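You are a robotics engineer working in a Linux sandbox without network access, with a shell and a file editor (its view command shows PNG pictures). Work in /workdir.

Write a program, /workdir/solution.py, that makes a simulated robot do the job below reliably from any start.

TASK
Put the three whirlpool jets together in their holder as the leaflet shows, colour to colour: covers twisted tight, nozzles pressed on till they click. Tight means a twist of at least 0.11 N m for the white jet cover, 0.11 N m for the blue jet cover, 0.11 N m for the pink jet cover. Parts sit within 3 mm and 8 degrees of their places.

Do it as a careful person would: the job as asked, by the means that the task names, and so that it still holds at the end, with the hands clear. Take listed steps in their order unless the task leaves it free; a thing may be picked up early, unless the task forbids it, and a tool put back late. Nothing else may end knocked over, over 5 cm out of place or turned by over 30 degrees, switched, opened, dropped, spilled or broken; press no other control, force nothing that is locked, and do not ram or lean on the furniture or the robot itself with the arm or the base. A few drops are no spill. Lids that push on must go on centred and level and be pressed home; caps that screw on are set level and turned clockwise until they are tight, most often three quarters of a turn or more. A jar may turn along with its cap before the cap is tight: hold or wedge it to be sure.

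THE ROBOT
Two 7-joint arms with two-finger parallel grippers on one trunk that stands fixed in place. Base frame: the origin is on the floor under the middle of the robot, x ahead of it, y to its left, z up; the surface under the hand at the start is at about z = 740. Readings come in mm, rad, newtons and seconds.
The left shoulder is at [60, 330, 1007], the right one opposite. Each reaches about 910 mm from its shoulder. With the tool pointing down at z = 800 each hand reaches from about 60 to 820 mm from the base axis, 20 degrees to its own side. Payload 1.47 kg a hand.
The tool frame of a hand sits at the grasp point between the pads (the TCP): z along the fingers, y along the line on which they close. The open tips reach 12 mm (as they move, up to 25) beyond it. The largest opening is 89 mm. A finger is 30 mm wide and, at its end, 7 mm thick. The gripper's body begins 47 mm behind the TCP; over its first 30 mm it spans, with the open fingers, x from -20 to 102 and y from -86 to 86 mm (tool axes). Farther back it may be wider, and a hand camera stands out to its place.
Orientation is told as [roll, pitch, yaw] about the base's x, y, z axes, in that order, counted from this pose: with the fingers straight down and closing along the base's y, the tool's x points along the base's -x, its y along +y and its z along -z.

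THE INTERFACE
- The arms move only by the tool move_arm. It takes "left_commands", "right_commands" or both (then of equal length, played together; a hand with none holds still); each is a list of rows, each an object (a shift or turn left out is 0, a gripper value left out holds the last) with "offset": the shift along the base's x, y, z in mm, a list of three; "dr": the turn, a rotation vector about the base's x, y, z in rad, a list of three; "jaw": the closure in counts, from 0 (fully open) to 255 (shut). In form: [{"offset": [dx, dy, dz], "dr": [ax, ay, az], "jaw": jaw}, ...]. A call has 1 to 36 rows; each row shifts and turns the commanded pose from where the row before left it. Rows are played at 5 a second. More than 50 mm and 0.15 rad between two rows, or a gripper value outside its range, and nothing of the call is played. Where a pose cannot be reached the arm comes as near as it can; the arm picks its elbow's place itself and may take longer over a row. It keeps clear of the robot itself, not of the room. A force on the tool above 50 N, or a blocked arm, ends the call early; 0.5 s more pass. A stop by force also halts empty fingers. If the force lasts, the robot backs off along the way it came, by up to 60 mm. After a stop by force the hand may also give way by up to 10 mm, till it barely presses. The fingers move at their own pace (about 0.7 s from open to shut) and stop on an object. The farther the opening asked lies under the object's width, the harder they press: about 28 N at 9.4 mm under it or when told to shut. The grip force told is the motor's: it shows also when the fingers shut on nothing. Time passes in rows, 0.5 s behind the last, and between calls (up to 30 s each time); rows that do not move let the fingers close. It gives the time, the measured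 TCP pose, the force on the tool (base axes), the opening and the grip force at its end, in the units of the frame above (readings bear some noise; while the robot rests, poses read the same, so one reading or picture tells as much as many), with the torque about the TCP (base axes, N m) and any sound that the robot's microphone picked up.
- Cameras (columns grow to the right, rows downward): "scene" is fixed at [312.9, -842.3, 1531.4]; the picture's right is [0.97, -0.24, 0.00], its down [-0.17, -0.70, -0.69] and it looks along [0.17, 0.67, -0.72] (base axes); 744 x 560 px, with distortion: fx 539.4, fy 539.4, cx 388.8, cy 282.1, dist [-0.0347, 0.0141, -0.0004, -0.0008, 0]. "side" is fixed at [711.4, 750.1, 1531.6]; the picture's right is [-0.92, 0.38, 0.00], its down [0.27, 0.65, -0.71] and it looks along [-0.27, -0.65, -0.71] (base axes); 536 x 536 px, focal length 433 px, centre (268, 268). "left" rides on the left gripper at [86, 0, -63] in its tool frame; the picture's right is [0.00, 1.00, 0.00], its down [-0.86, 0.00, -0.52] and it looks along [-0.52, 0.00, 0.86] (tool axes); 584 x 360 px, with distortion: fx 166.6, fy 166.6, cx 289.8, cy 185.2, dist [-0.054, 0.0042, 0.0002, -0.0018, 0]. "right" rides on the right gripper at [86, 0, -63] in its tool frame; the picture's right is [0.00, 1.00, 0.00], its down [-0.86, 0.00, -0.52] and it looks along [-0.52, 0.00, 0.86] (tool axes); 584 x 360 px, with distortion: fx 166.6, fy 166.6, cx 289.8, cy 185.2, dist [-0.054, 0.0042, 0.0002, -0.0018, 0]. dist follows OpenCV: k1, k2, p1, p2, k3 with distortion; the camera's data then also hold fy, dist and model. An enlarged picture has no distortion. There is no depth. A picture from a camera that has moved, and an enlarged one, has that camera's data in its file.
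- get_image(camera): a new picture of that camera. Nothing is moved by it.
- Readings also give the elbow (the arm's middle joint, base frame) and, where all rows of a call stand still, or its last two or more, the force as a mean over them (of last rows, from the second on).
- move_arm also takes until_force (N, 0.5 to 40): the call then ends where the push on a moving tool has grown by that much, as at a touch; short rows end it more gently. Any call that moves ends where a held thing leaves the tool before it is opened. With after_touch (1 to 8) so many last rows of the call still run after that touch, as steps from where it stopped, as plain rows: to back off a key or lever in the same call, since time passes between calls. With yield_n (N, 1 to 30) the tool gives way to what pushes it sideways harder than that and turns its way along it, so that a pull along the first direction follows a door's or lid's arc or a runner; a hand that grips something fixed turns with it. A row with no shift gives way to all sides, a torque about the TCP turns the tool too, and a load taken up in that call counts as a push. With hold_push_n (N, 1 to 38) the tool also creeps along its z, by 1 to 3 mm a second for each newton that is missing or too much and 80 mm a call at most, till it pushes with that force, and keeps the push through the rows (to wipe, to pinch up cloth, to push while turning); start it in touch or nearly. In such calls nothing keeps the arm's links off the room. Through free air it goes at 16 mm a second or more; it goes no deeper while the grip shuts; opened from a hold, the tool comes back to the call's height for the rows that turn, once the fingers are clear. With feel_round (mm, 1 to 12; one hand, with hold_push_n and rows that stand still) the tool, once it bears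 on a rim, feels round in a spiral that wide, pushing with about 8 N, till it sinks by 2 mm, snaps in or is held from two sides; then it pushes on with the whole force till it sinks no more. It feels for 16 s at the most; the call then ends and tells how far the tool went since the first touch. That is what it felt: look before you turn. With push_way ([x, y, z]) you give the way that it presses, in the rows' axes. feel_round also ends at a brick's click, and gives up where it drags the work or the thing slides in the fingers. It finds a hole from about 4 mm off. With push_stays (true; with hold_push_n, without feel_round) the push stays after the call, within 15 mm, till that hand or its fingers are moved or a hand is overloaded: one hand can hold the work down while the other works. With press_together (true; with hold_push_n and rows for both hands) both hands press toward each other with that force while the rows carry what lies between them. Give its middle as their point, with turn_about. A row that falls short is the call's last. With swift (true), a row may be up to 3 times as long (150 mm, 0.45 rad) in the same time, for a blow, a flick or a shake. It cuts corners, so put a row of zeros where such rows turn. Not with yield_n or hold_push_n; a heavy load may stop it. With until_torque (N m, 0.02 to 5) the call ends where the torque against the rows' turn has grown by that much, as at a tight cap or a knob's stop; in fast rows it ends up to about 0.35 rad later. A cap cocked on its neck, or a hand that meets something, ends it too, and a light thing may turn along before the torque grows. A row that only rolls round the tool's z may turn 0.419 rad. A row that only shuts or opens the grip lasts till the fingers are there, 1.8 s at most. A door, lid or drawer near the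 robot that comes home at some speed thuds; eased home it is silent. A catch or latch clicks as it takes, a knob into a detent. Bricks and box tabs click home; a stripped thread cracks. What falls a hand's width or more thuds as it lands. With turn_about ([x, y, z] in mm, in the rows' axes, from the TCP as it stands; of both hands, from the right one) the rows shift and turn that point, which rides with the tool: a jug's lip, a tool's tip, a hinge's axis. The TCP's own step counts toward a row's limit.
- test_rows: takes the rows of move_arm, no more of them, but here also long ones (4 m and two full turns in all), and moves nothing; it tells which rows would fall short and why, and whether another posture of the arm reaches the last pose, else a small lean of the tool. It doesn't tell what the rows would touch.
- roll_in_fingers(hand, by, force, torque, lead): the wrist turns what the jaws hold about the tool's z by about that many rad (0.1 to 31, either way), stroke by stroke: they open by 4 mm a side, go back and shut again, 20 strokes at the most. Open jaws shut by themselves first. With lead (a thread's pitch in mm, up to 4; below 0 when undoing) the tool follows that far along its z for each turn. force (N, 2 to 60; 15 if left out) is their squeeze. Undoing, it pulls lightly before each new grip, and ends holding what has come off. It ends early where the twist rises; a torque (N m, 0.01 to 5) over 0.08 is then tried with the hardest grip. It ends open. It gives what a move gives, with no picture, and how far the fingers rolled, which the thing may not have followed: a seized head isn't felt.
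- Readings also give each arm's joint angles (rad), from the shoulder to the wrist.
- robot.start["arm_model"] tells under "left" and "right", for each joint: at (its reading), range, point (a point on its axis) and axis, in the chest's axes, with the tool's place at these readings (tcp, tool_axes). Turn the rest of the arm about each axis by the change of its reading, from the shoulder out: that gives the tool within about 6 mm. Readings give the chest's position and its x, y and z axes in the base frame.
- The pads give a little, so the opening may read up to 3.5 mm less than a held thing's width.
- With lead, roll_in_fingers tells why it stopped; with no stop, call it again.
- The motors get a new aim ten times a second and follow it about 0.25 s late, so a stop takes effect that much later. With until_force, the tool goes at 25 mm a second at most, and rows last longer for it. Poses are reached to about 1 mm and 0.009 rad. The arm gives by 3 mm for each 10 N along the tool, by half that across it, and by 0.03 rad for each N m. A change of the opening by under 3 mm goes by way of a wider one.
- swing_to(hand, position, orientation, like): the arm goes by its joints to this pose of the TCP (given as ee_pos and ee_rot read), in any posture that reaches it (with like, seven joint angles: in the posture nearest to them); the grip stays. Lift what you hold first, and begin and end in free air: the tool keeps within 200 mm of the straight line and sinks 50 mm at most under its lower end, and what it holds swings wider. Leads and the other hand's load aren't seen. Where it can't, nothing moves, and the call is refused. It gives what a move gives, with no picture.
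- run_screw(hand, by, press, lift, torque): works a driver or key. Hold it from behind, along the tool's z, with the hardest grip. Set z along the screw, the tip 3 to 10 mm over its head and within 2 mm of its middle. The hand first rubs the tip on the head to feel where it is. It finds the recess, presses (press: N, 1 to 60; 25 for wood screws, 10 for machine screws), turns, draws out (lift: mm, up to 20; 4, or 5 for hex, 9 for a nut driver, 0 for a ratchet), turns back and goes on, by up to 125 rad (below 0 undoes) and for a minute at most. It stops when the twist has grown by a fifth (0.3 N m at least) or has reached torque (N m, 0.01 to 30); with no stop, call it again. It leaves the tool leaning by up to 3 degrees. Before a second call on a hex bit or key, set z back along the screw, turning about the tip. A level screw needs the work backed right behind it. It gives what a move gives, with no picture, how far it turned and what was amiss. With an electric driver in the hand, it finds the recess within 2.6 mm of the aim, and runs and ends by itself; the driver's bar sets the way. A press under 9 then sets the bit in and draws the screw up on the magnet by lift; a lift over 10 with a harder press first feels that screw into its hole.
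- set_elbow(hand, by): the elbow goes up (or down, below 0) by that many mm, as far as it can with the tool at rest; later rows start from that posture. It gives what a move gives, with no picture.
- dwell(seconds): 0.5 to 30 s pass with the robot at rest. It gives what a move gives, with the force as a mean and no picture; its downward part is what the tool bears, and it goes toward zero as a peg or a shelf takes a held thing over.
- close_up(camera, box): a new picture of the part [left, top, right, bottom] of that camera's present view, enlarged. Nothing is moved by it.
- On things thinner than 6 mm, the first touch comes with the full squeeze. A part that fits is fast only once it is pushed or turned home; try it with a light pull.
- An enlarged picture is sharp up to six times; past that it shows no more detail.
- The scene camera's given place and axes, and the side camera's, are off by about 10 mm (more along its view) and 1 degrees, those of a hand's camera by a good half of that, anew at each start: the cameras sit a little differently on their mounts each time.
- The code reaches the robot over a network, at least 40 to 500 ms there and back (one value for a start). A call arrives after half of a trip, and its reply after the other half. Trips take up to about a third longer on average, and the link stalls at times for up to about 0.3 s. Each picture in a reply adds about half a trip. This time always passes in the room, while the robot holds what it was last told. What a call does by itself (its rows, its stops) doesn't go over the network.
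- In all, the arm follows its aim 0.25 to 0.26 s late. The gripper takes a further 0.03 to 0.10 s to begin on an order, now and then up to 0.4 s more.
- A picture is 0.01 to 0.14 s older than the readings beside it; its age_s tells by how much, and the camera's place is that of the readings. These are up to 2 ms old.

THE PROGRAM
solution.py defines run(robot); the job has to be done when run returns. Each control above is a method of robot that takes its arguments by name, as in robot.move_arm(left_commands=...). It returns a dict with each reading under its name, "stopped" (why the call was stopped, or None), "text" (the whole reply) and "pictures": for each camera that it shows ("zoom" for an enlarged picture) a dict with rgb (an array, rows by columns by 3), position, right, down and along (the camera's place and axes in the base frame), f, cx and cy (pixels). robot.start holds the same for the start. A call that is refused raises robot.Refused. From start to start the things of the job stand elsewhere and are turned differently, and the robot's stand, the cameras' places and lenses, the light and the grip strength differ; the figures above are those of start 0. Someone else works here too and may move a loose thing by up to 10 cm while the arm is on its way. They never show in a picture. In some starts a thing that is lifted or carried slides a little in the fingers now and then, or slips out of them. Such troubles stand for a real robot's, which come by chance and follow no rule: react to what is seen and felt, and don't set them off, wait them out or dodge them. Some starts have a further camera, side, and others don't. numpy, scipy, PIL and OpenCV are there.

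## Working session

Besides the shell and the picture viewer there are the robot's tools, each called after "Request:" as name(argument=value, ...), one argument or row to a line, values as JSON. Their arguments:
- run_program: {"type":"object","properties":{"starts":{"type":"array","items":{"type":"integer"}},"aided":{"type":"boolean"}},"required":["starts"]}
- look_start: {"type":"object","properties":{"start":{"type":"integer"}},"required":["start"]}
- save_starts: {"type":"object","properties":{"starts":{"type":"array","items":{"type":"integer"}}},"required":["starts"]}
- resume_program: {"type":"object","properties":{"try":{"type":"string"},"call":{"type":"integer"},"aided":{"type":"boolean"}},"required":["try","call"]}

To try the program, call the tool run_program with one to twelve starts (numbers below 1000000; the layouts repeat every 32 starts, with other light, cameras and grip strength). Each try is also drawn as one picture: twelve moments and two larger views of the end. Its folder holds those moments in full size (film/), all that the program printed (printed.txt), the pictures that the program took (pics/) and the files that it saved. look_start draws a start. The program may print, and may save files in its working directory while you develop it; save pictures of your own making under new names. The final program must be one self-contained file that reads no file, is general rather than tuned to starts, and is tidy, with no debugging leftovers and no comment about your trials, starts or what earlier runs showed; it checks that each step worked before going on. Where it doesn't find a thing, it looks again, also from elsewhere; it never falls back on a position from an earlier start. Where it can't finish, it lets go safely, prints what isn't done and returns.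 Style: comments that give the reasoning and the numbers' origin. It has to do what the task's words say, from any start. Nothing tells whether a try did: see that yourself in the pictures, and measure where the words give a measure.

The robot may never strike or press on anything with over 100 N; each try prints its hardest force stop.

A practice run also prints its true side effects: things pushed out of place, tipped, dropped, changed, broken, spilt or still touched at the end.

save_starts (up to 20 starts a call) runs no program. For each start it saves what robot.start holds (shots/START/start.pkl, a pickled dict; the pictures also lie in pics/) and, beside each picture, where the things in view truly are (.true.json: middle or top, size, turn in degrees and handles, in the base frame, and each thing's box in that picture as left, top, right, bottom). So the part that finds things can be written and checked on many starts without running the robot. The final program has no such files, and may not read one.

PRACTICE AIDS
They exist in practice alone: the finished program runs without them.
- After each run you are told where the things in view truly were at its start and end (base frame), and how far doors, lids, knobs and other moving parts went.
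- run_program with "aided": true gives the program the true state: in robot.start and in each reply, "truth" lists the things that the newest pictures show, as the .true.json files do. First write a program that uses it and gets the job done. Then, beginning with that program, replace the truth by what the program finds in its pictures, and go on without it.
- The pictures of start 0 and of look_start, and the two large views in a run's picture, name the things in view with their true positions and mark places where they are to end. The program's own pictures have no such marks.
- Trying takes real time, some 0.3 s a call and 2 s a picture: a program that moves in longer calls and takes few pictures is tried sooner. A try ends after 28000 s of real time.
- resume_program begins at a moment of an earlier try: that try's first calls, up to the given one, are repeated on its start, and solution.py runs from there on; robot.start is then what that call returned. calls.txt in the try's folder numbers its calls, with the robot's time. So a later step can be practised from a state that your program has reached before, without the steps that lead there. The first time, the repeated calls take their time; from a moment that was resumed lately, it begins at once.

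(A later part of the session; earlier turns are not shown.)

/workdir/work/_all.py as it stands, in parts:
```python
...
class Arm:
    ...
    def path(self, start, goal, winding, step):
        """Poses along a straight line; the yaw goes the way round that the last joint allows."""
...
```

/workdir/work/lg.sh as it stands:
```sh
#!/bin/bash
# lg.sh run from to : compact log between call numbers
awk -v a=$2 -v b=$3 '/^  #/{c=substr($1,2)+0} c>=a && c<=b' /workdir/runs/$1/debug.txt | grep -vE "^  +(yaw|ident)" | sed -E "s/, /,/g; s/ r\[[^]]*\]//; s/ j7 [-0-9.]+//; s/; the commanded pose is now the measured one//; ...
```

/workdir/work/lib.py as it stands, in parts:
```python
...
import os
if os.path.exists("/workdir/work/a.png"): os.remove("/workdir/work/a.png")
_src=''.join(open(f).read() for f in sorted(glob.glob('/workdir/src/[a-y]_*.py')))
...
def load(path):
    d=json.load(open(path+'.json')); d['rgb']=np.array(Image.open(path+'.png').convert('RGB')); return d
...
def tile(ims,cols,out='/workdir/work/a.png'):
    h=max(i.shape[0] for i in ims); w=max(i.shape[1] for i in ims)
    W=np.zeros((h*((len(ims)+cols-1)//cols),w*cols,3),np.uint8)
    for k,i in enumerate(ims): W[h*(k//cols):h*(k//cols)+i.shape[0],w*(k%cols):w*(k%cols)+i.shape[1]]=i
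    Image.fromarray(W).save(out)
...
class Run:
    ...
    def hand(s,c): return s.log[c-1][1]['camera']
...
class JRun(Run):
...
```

```bash
cd /workdir
grep -nE "^(=====|DROP|TROUBLE|HUNT|GRASP|HELD|REST|SET|FOUND)" runs/018_start37/debug.txt | awk -F: '$1>0' | sed -E 's/, /,/g' | cut -c1-150 | tail -75
```

```text
1167:HELD [-4.18,0.3,28.0] gap 18.6
1169:REST [468.0,-160.0,738.7] lean/tilt/fall 0.0 0.0 0.0
1172:SET [467.64,-159.59,738.6] -0.1
1175:FOUND nozzle 2 [467.64,-159.59,738.7] 25.497 0.0 True
1176:GRASP left nozzle [467.64,-159.59,738.7] yaw/tip -0.079 [0.0,-0.0,0.0] wound 0.802 stretch 558.396 cost 2.729 gap 33.0 False
1186:HELD [-4.48,-0.56,28.92] gap 18.8
1191:DROP nozzle [651.92,-111.04,740.39]
1192:TROUBLE test drop
1195:REST [451.98,63.97,740.43] lean/tilt/fall 0.0 0.004 0.0
1198:SET [452.32,63.97,740.17] -0.252
1201:FOUND nozzle 2 [452.32,63.97,740.39] 42.743 0.0 True
1202:GRASP left nozzle [452.32,63.97,740.39] yaw/tip 0.222 [0.0,-0.0,0.0] wound 0.824 stretch 395.455 cost 1.75 gap 33.0 False
1210:HELD [-4.06,-0.25,27.9] gap 18.7
1229:===== nozzle 2 -1 666
1230:GRASP right nozzle [780.97,-83.96,740.39] yaw/tip 0.0 [0.0,-0.33,0.0] wound 0.329 stretch 615.029 cost 14.876 gap 33.0 False
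1242:HELD [10.45,-0.62,30.25] gap 18.3
1244:REST [467.99,32.03,738.74] lean/tilt/fall 0.33 0.004 0.0
1248:SET [467.68,32.6,738.4] -0.34
1251:FOUND nozzle 2 [467.68,32.6,738.7] -5.712 0.0 True
1252:GRASP left nozzle [467.68,32.6,738.7] yaw/tip 0.162 [0.0,-0.0,0.0] wound 0.798 stretch 425.958 cost 1.305 gap 33.0 False
1265:HELD [-4.26,-0.09,27.93] gap 18.9
1282:===== nozzle 0 1 704
1283:GRASP left nozzle [681.57,-26.55,740.39] yaw/tip -3.142 [-0.0,-0.2,0.0] wound 3.66 stretch 602.942 cost 13.257 gap 33.0 False
1292:HELD [-9.84,-0.82,29.33] gap 18.6
1294:REST [467.98,-32.01,740.42] lean/tilt/fall -0.2 0.003 0.0
1298:SET [468.17,-31.83,740.71] 0.279
1301:FOUND nozzle 0 [468.17,-31.83,740.39] -11.196 0.0 True
1302:GRASP right nozzle [468.17,-31.83,740.39] yaw/tip 0.066 [0.0,-0.0,0.0] wound 0.569 stretch 426.269 cost 1.289 gap 33.0 False
1315:HELD [-4.01,-0.94,29.09] gap 18.7
1320:DROP nozzle [666.21,31.2,738.7]
1321:TROUBLE test drop
1359:HUNT nozzle [591.42,50.23,755.0] 88.0 0.518
1390:HUNT nozzle [592.45,-74.76,755.0] 88.0 0.45
1422:HUNT nozzle [590.38,175.23,755.0] 88.0 0.489
1423:GRASP left nozzle [779.26,121.71,740.39] yaw/tip 0.0 [0.0,-0.33,0.0] wound 0.282 stretch 600.955 cost 13.734 gap 33.0 False
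1431:HELD [10.43,0.05,29.63] gap 19.0
1433:REST [708.0,160.02,740.41] lean/tilt/fall 0.33 0.002 0.0
1438:SET [709.11,160.32,740.59] 0.181
1441:FOUND nozzle 0 [709.11,160.32,740.39] -84.606 0.0 True
1442:GRASP left nozzle [709.11,160.32,740.39] yaw/tip -2.0 [0.0,-0.0,0.0] wound 4.533 stretch 595.781 cost 2.152 gap 33.0 False
1452:HELD [-3.98,0.23,28.72] gap 18.7
1470:===== nozzle 0 -1 790
1475:FOUND nozzle 1 [387.81,-18.28,740.39] 0.0 0.0 True
1527:FOUND nozzle 1 [749.91,-142.13,738.7] 0.0 0.0 True
1586:HUNT nozzle [591.42,50.23,755.0] 88.0 0.539
1618:HUNT nozzle [590.38,175.23,755.0] 88.0 0.476
1649:HUNT nozzle [592.45,-74.76,755.0] 88.0 0.494
1677:HUNT nozzle [506.0,246.0,755.0] 27.788 0.341
1707:HUNT nozzle [404.0,220.0,755.0] 20.6 0.0
1738:HUNT nozzle [218.0,144.0,755.0] 33.0 0.308
1770:HUNT nozzle [218.0,-88.0,755.0] 34.6 0.367
1802:HUNT nozzle [610.0,464.0,755.0] 26.588 0.0
1834:HUNT nozzle [228.0,-146.0,755.0] 27.0 0.338
1866:HUNT nozzle [558.0,480.0,755.0] 29.0 0.038
1886:HUNT nozzle [232.0,-174.0,755.0] 23.0 0.339
1912:HUNT nozzle [640.0,480.0,755.0] 21.0 0.0
1944:HUNT nozzle [632.0,510.0,755.0] 20.6 0.0
1975:HUNT nozzle [222.0,530.0,755.0] 31.0 0.371
1984:FOUND nozzle 1 [387.88,-18.47,740.39] 0.0 0.0 True
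2042:FOUND nozzle 1 [747.54,-143.42,738.7] 0.0 0.0 True
2077:HUNT nozzle [591.42,50.23,755.0] 88.0 0.496
2109:HUNT nozzle [590.38,175.23,755.0] 88.0 0.457
2140:HUNT nozzle [592.45,-74.76,755.0] 88.0 0.524
2171:HUNT nozzle [614.0,260.0,755.0] 30.981 0.356
2202:HUNT nozzle [216.0,68.0,755.0] 31.0 0.303
2233:HUNT nozzle [218.0,144.0,755.0] 33.0 0.293
2265:HUNT nozzle [218.0,-88.0,755.0] 34.6 0.315
2296:HUNT nozzle [228.0,-146.0,755.0] 27.0 0.341
2316:HUNT nozzle [232.0,-174.0,755.0] 23.0 0.336
2348:HUNT nozzle [222.0,374.0,755.0] 29.0 0.345
2364:HUNT nozzle [230.0,430.0,755.0] 21.0 0.333
2391:HUNT nozzle [222.0,530.0,755.0] 31.0 0.408
2408:HUNT nozzle [366.0,652.0,755.0] 20.6 0.314
2431:HUNT nozzle [236.0,-508.0,755.0] 23.0 0.349
2432:TROUBLE giving up,as no nozzle was found that a hand can take
```

```bash
cd /workdir; cat > work/t23.py <<'E'
import sys; sys.path.insert(0,'/workdir/work')
from lib import *
R=JRun(sys.argv[1]); ims=[]
for c in sys.argv[2:]:
    c=min(k for k in R.m if k>=int(c)); im=load(R.m[c])['rgb']; im=np.ascontiguousarray((255*(im/255.)**.75).astype(np.uint8)[::-1,::-1]) if R.hand(c) in('left','right') else im.copy()
    cv2.putText(im,str(c),(3,14),0,.5,(255,255,0),1); ims.append(im)
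tile(ims,3)
E
sed -n 1316,1360p runs/018_start37/debug.txt | grep -v fallen | cut -c1-140; sed -n 1470,1476p runs/018_start37/debug.txt | cut -c1-140; grep -n "held thing" runs/018_start37/debug.txt | cut -c1-90
```

```text
  #729 t1384 r n4  p[465.4, -30.2, 776.0] r[0.002, 0.002, -0.199] F[0.1, -0.4, 0.2] M0.01 gap 18.7/20 j7 -2.24 
  #730 t1386 r n7  p[465.0, -30.3, 840.9] r[0.0, 0.002, -0.199] F[0.0, 0.7, -0.2] M-0.04 gap 18.7/20 j7 -2.26 
  #731 t1388 r n10  p[619.8, 70.8, 840.8] r[-0.003, 0.0, -0.358] F[0.53, -0.18, -0.1] M0.0 gap 18.7/19 j7 -2.12 
  #732 t1390 r n4  p[695.0, 6.0, 841.5] r[-0.002, 0.0, -0.358] F[-0.4, -0.4, 0.7] M0.0 gap 32.8/0 j7 -2.27 
DROP nozzle [666.21, 31.2, 738.7]
TROUBLE test drop
  #733 t1391 r n1  p[694.8, 5.7, 840.7] r[-0.003, 0.0, -0.358] F[-0.11, -0.1, -0.23] M-0.01 gap 0.1/16 j7 -2.27 
  #734 t1392 r n1  p[694.8, 5.6, 840.7] r[-0.003, 0.0, -0.358] F[0.16, -0.03, -0.17] M0.0 gap 10.0/0 j7 -2.27 
  #735 t1394 r n9  p[694.7, 4.8, 851.7] r[-0.003, 0.0, -0.358] F[0.6, 0.1, 0.1] M0.0 gap 10.0/0 j7 -2.28 right hand out of reach, approached
  #736 t1395 r n6  p[650.0, -16.9, 929.4] r[0.001, -0.002, 0.136] F[-0.18, -0.23, 0.2] M-0.02 gap 89.0/0 j7 -2.75 
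  #737 pic get_image
  #738 pic close_up
  ident [606.0, 260.0] 15.181 [('impeller', 0.34), ('nozzle', 0.44)]
  #739 t1398 r n5  p[582.3, 44.0, 854.9] r[0.0, 0.004, 0.269] F[-0.16, 0.31, -0.09] M0.02 gap 89.0/0 j7 -2.72 
  #740 pic close_up
  #741 t1399 r n4  p[580.1, 107.4, 854.4] r[0.0, 0.0, 0.346] F[0.09, 0.28, 0.27] M0.01 gap 89.0/0 j7 -2.72 
  #742 pic close_up
  #743 t1401 r n5  p[642.6, 22.3, 854.2] r[0.003, 0.002, 0.19] F[0.22, -0.19, 0.36] M-0.03 gap 89.0/0 j7 -2.73 
  #744 pic close_up
HUNT nozzle [591.42, 50.23, 755.0] 88.0 0.518
  #745 t1424 r n5  p[582.1, -78.4, 854.1] r[0.002, 0.0, 0.096] F[-0.77, -0.33, 0.03] M-0.05 gap 89.0/0 j7 -2.75 
===== nozzle 0 -1 790
  #791 t1548 l n36  p[538.2, 190.2, 945.9] r[-0.002, -0.002, 0.063] F[0.11, 0.28, 0.19] M0.03 gap 88.9/0 j7 -2.75 
  #792 pic get_image
  #793 pic close_up
  ident [388.0, -24.0] 10.0 [('bush', 0.4), ('nozzle', 0.8)]
FOUND nozzle 1 [387.81, -18.28, 740.39] 0.0 0.0 True
  #794 pic close_up
528:  #302 t513 l n7  p[753.7, 264.8, 792.9] r[0.002, -0.199, -0.522] F[-0.7, -0.2, -0.3] 
529:TROUBLE the left hand did not get through: stopped in row 1 (left hand): the held thin
582:  #340 t569 l n7  p[698.3, 190.7, 828.4] r[0.002, 0.002, 1.138] F[-0.41, -1.2, 0.07] M
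583:TROUBLE the left hand did not get through: stopped in row 7 (left hand): the held thin
639:  #377 t626 l n18  p[586.4, 15.8, 835.2] r[0.0, 0.452, 2.519] F[0.1, -0.5, 0.4] M0.0 g
640:TROUBLE the left hand did not get through: stopped in row 9 (left hand): the held thin
665:  #394 t654 l n16  p[640.2, 8.9, 838.0] r[-0.004, -0.329, -0.173] F[0.4, -1.3, 0.0] M0
666:TROUBLE the left hand did not get through: stopped in row 5 (left hand): the held thin
957:  #514 t943 r n3  p[627.0, -28.4, 843.6] r[0.007, 0.003, -2.344] F[0.3, 0.3, -0.1] M0.
958:TROUBLE the right hand did not get through: stopped in row 3 (right hand): the held th
1091:  #574 t1080 r n7  p[537.0, -374.8, 852.6] r[0.0, -0.002, 1.68] F[0.6, -0.2, -0.3] M-
1092:TROUBLE the right hand did not get through: stopped in row 7 (right hand): the held t
1114:  #589 t1105 r n7  p[531.1, -367.8, 848.3] r[0.003, 0.005, -1.431] F[0.0, 0.9, -0.5] 
1115:TROUBLE the right hand did not get through: stopped in row 7 (right hand): the held t
```

```bash
cd /workdir; python3 work/t23.py 018_start37 737 738 740 792 794 795 && cp work/a.png work/b.png; bash work/lg.sh 018_start37 297 304 200; bash work/lg.sh 018_start37 336 341 200 | grep -v "fallen"; bash work/lg.sh 018_start37 568 590 160 | grep -v fallen
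```

```text
  #297 t504 l n2  p[754.2,264.8,810.2] F[-0.4,0.0,0.0] M-0.02 gap 29.8/0 
  #298 t506 l n5 {'until_force': 8.0} p[754.1,264.8,792.9] F[0.1,0.2,-0.5] M-0.06 gap 29.8/0 
  #299 t508 l n7 {'until_force': 8.0} p[754.3,265.0,783.5] F[-0.5,-0.1,-0.5] M-0.02 gap 29.8/0 
  #300 t509 l n1  p[754.3,265.0,783.7] F[-0.1,0.04,0.05] M0.01 gap 15.7/20 
HELD [13.19,-0.17,41.31] gap 15.7
  #301 t511 l n4  p[754.1,264.7,793.5] F[-0.5,-0.4,0.3] M0.01 gap 0.2/16 
REST [723.99,288.01,740.42] lean/tilt/fall 0.2 0.001 0.0
  #302 t513 l n7  p[753.7,264.8,792.9] F[-0.7,-0.2,-0.3] M-0.03 gap 0.2/16 stopped in row 1 (left hand): the held thing left the tool
TROUBLE the left hand did not get through: stopped in row 1 (left hand): the held thing left the tool
  #303 t513 l n1  p[754.1,264.8,792.9] F[-0.06,-0.25,-0.16] M-0.01 gap 0.2/16 
  #304 t514 l n1  p[754.1,264.8,792.8] F[0.0,0.15,0.0] M0.02 gap 10.0/0 
  #336 t563 l n5 {'until_force': 8.0} p[724.3,288.9,790.3] F[-0.5,-0.2,-0.6] M-0.02 gap 29.8/0 
  #337 t565 l n7 {'until_force': 8.0} p[724.4,289.0,780.3] F[0.0,0.4,-0.3] M0.0 gap 29.8/0 
  #338 t566 l n1  p[724.5,289.0,780.5] F[-0.02,0.03,0.07] M-0.02 gap 15.4/20 
HELD [-0.02,-0.17,39.91] gap 15.4
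  #339 t567 l n4  p[723.7,288.6,789.4] F[0.1,-0.1,-1.0] M0.0 gap 15.4/20 
  #340 t569 l n7  p[698.3,190.7,828.4] F[-0.41,-1.2,0.07] M0.02 gap 0.0/17 stopped in row 7 (left hand): the held thing left the tool
TROUBLE the left hand did not get through: stopped in row 7 (left hand): the held thing left the tool
  #341 t570 l n1  p[698.4,190.8,828.4] F[0.0,-0.2,-0.15] M0.0 gap 0.0/16 
  #568 pic close_up
SEE cover 0.922 moved [-1.94,-1.18,0.0] yaw -0.2 ring 1 1
  #569 t1071 r n2  p[536.9,-375.7,805.7] F[0.2,0.6,-0.1] M-0.02 gap 51.1/0 
  #570 t1072 r n5 {'until_force': 8.0} p[537.5,-375.9,789.5] F[0.3,0.8,-0.8] M0.0 gap 51.1/0 
  #571 t1074 r n7 {'until_force': 8.0} p[537.5,-375.1,780.4] F[-0.5,0.3,0.4] M0.01 gap 51.1/0 
  #572 t1076 r n1  p[537.4,-375.1,780.4] F[0.14,0.33,0.2] M0.0 gap 36.8/20 
HELD [0.23,0.3,41.7] gap 36.8
  #573 t1077 r n4  p[537.4,-375.3,788.7] F[0.0,0.6,-0.5] M-0.01 gap 36.8/20 
  #574 t1080 r n7  p[537.0,-374.8,852.6] F[0.6,-0.2,-0.3] M-0.02 gap 0.0/16 stopped in row 7 (right hand): the held thing left the tool
TROUBLE the right hand did not get through: stopped in row 7 (right hand): the held thing left the tool
  #575 t1080 r n1  p[537.0,-374.8,852.6] F[-0.28,0.45,0.18] M-0.01 gap 0.0/17 
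  #576 t1081 r n1  p[537.0,-374.8,852.6] F[0.4,0.08,-0.28] M-0.01 gap 9.8/0 
  #577 t1084 r n9  p[537.1,-374.7,897.5] F[-0.4,-0.3,-0.2] M-0.03 gap 9.8/0 
  #578 t1091 r n32  p[536.7,-375.0,930.8] F[0.24,0.06,-0.13] M0.0 gap 88.8/0 
  #579 pic get_image
  #580 pic close_up
FOUND cover 1 [531.29,-367.59,738.7] 82.921 0.0 True
GRASP right cover [531.29,-367.59,738.7] yaw/tip -1.433 [0.0,-0.0,0.0] wound 1.353 stretch 397.38 cost 2.09 gap 51.0 False
  #581 t1094 r n10  p[531.7,-367.4,805.3] F[0.23,-0.04,-0.12] M-0.03 gap 88.8/0 
  #582 pic close_up
SEE cover 0.967 moved [0.09,0.5,0.0] yaw 0.054 ring 1 1
  #583 t1096 r n2  p[531.8,-367.5,805.5] F[0.4,0.7,-0.1] M0.01 gap 50.5/0 
  #584 t1097 r n5 {'until_force': 8.0} p[532.2,-366.3,790.1] F[-0.1,-0.4,-0.5] M0.0 gap 50.5/0 
  #585 t1098 r n3  p[531.3,-367.6,789.2] F[-0.4,-0.1,-0.4] M0.0 gap 50.5/0 
  #586 t1100 r n7 {'until_force': 8.0} p[531.5,-367.5,780.4] F[-0.9,-1.5,0.0] M0.03 gap 50.5/0 
  #587 t1102 r n1  p[531.4,-367.2,780.1] F[0.17,0.03,0.2] M0.01 gap 36.7/20 
HELD [0.51,0.02,41.7] gap 36.7
  #588 t1103 r n4  p[530.8,-367.9,789.5] F[0.5,0.7,-1.4] M-0.01 gap 36.7/20 
  #589 t1105 r n7  p[531.1,-367.8,848.3] F[0.0,0.9,-0.5] M0.01 gap 0.0/16 stopped in row 7 (right hand): the held thing left the tool
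TROUBLE the right hand did not get through: stopped in row 7 (right hand): the held thing left the tool
  #590 t1106 r n1  p[531.0,-367.9,847.9] F[-0.02,-0.11,-0.06] M-0.01 gap 0.0/16 
```

View /workdir/work/b.png

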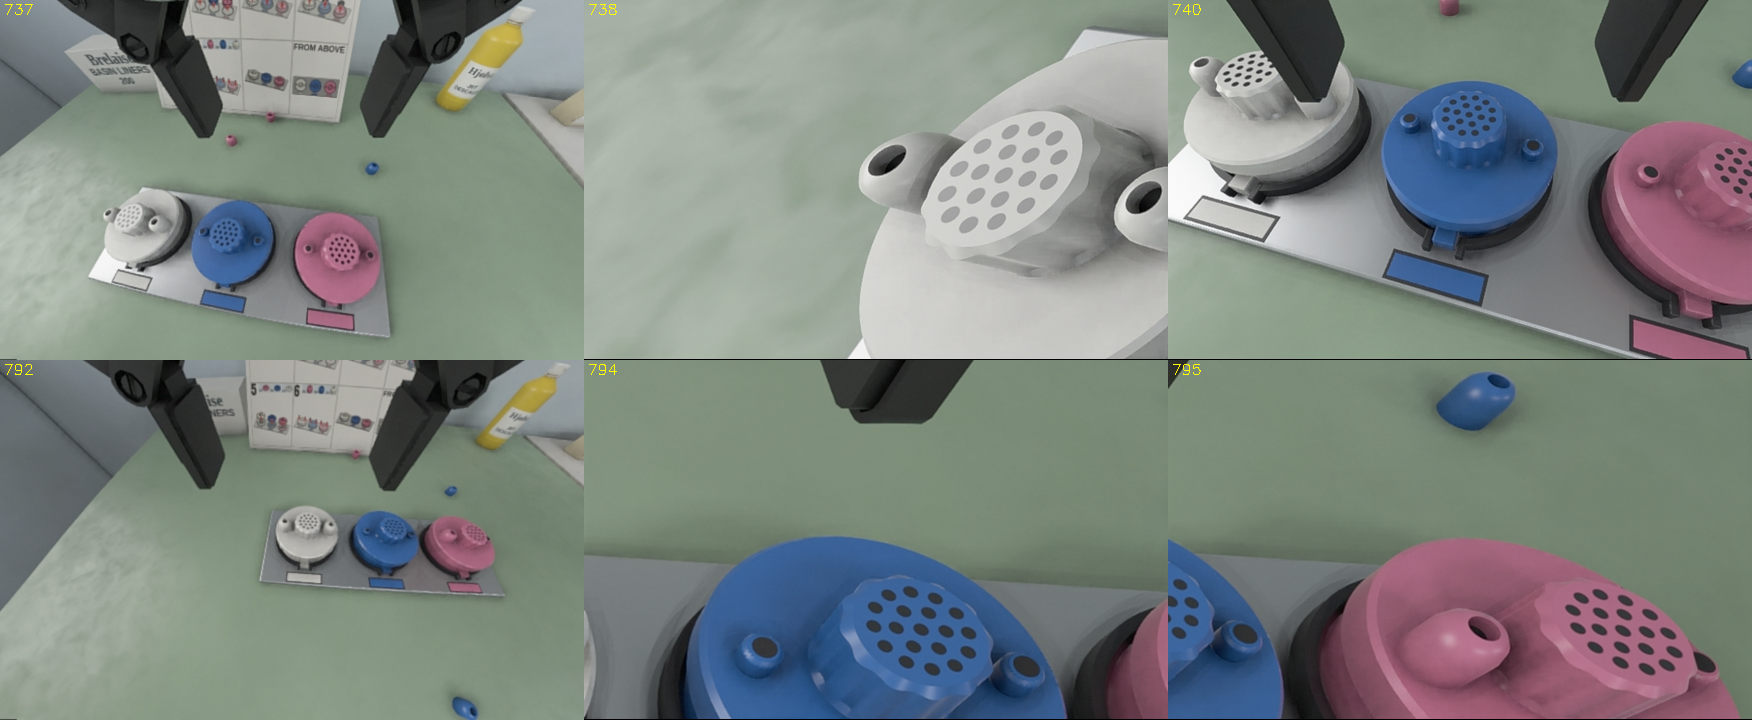

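```bash
cd /workdir; for s in 36 39 40 46 33 37; do echo "== $s"; awk '/^=====/{k=$2} k=="housing" && /^(=====|RING|LOAD|FREE|SUNK|TROUBLE the h|HELD)/' runs/018_start$s/debug.txt | sed -E 's/, /,/g' | cut -c1-100 | if [ $s = 36 ]; then cat; else grep -E "SUNK|RING" | tr '\n' ' ' | sed 's/None//g'; echo; fi; done
```

```text
== 36
===== housing 2 0 77
HELD [0.07,0.58,38.07] gap 5.8
RING 0.964 [0.02,-0.35,0.0] 0.002
LOAD housing 0.946 [-0.66,-0.13,-0.0] [-0.0,-0.0,0.0]
SUNK [-0.0,-0.35,0.3] None
===== housing 0 0 99
HELD [0.36,0.64,39.47] gap 5.7
RING 0.882 [-0.57,-0.48,0.0] 0.005
LOAD housing 0.934 [-0.99,-0.59,-0.01] [0.0,0.0,-0.0]
SUNK [0.09,-0.42,0.51] None
===== housing 1 0 122
HELD [1.03,0.44,38.17] gap 5.6
RING 0.859 [-0.64,-0.6,0.0] 0.008
LOAD housing 0.886 [-1.34,0.16,-0.0] [-0.0,0.0,0.0]
SUNK [0.94,-0.81,3.8] None
LOAD housing 0.569 [0.33,0.4,-0.0] [0.0,-0.0,-0.01]
FREE housing 0.911 [1.84,0.41,0.13] [0.0,0.09,-0.0]
SUNK [1.4,-0.28,6.28] None
LOAD housing 0.734 [0.01,-0.18,0.08] [-0.0,-0.0,-0.0]
SUNK [0.89,0.34,2.99] None
LOAD housing 0.659 [-0.1,-0.08,0.07] [-0.0,-0.0,-0.01]
FREE housing 0.919 [0.57,-0.1,-0.19] [-0.0,0.04,-0.0]
SUNK [0.62,-0.45,3.4] None
LOAD housing 0.484 [-0.86,0.37,0.21] [-0.0,-0.0,-0.02]
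FREE housing 0.837 [1.04,0.2,-0.51] [0.0,0.08,-0.01]
SUNK [0.89,0.22,3.84] None
TROUBLE the housing stopped 4 mm over its seat
HELD [-0.43,0.56,39.87] gap 5.6
RING 0.843 [-0.41,-0.52,0.0] 0.004
LOAD housing 0.911 [0.38,0.1,-0.0] [0.0,-0.0,0.0]
SUNK [0.24,0.12,0.2] None
== 39
RING 0.945 [-0.42,0.05,0.0] -0.003 SUNK [0.68,0.39,0.5]  RING 0.943 [-0.59,0.09,0.0] -0.003 SUNK [0.37,-0.57,0.61]  RING 0.954 [-0.62,0.08,0.0] -0.003 SUNK [0.62,0.45,0.4]  
== 40
RING 0.908 [-0.22,0.17,0.0] -0.003 SUNK [0.23,-0.98,3.79]  SUNK [0.3,-0.04,0.4]  RING 0.884 [-0.09,0.03,0.0] -0.001 SUNK [0.6,0.28,0.4]  RING 0.863 [-0.09,0.12,0.0] -0.002 SUNK [-0.04,-0.85,0.3]  
== 46
RING 0.983 [0.03,-0.43,0.0] -0.002 SUNK [-0.13,0.74,4.1]  SUNK [0.2,0.25,0.24]  RING 0.886 [-0.47,-0.17,0.0] 0.003 SUNK [0.07,0.36,0.3]  RING 0.945 [0.09,-0.23,0.0] -0.0 SUNK [0.56,0.09,0.4]  
== 33
RING 0.98 [-0.24,1.01,0.0] -0.01 SUNK [-0.15,-0.2,0.1]  RING 0.917 [0.02,0.59,0.0] -0.003 SUNK [0.73,0.0,-0.0]  RING 0.991 [-0.18,0.76,0.0] -0.005 SUNK [0.41,0.04,0.3]  
== 37
RING 0.914 [-0.27,0.25,0.0] -0.004 SUNK [0.68,-0.3,0.4]  RING 0.871 [0.21,0.05,0.0] -0.002 SUNK [0.39,-0.56,0.2]  RING 0.896 [-0.2,-0.01,0.0] -0.003 SUNK [0.45,-0.26,0.2]  
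```

```bash
cd /workdir; ls; wc -l src/*; cat work/build.sh; cat work/m5.py; cat work/m8.py; ls work
```

```text
pics
runs
shots
solution.py
src
start0
work
   97 src/a_head.py
  208 src/b_shapes.py
  202 src/c_view.py
  243 src/d_arm.py
   77 src/e_calib.py
   62 src/f_table.py
  157 src/g_parts.py
   75 src/g_parts_fallen.py
  250 src/h_plan.py
  245 src/i_job.py
  338 src/j_job.py
 1954 total
#!/bin/bash
# build.sh [main.py] : dev build; no argument: final build
cd /workdir
if [ -n "$1" ]; then cat src/[a-y]_*.py work/dbg.py "work/$1" > solution.py; else cat src/[a-y]_*.py | grep -v '#DBG' > solution.py; fi
python3 -c "import ast;ast.parse(open('solution.py').read())" && wc -l solution.py
_run=run
def run(robot):
    try: _run(robot)
    finally: _save(robot)
# drops chosen parts over the holder, then lets the normal recovery work
_approach=Job.approach; _DROPPED=set(); _RNG=[]
def _dropping(self,seat):
    arm=self.arm
    if not _RNG:
        st=self.link.robot.start; _RNG.append(np.random.default_rng(int(abs(st['left_ee_pos'][0]*10)+abs(st['right_ee_pos'][1]*10))+_SEED))
    rng=_RNG[0]
    if seat not in _DROPPED:
        _DROPPED.add(seat)
        if rng.random()<_P[seat.shape.name]:
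            for _ in range(200):
                spot=arm.holder.apply([rng.uniform(-85,70),rng.uniform(-200,200),0])
                if arm.side*spot[1]>-120: break
            a=rng.uniform(0,7); R=tool_axes(arm.bearing(spot)+arm.side*np.clip(arm.winding,.8,5.4))
            A=Pose(at_height(spot-level(a,60),TABLE),R); B=Pose(at_height(spot+level(a,40),TABLE),R); z=self.safe_height(A,B)
            self.travel(Pose(at_height(A.p,z),R))
            rows=[{'offset':level(a,25).tolist()} for _ in range(4)]; rows[2]['jaw']=jaw_counts(arm.gap+14)
            arm.play(rows); arm.aim=arm.pose
            dbg('DROP',seat.shape.name,spot); print('test drop',seat.shape.name,spot.round())
            raise Trouble('test drop')
    return _approach(self,seat)
Job.approach=_dropping
_SEED=0; _P=dict(housing=.25,bush=.35,impeller=.35,cover=.35,nozzle=.5)
_run=run
def run(robot):
    try: _run(robot)
    finally: _save(robot)
_all.py
a.png
ana.py
b.png
base.py
build.sh
cal1.py
calL.npy
calR.npy
dbg.py
dots.pkl
drops.py
fallen.pkl
lg.sh
lib.py
lugs.pkl
m0.png
m1.py
m12.png
m2.py
m3.py
m4.png
m4.py
m5.py
m6.py
m7.py
m8.png
m8.py
meas.py
meas2.py
meas3.py
meas4.py
mkres.py
mont.py
pc.py
src_014
src_017
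t1.py
t10.py
t11.py
t12.py
t13.py
t14.py
t15.py
t16.py
t17.py
t18.py
t19.py
t2.py
t20.py
t21.py
t22.py
t23.py
t3.py
t4.py
t5.py
t6.py
t7.py
t8.py
t9.py
```

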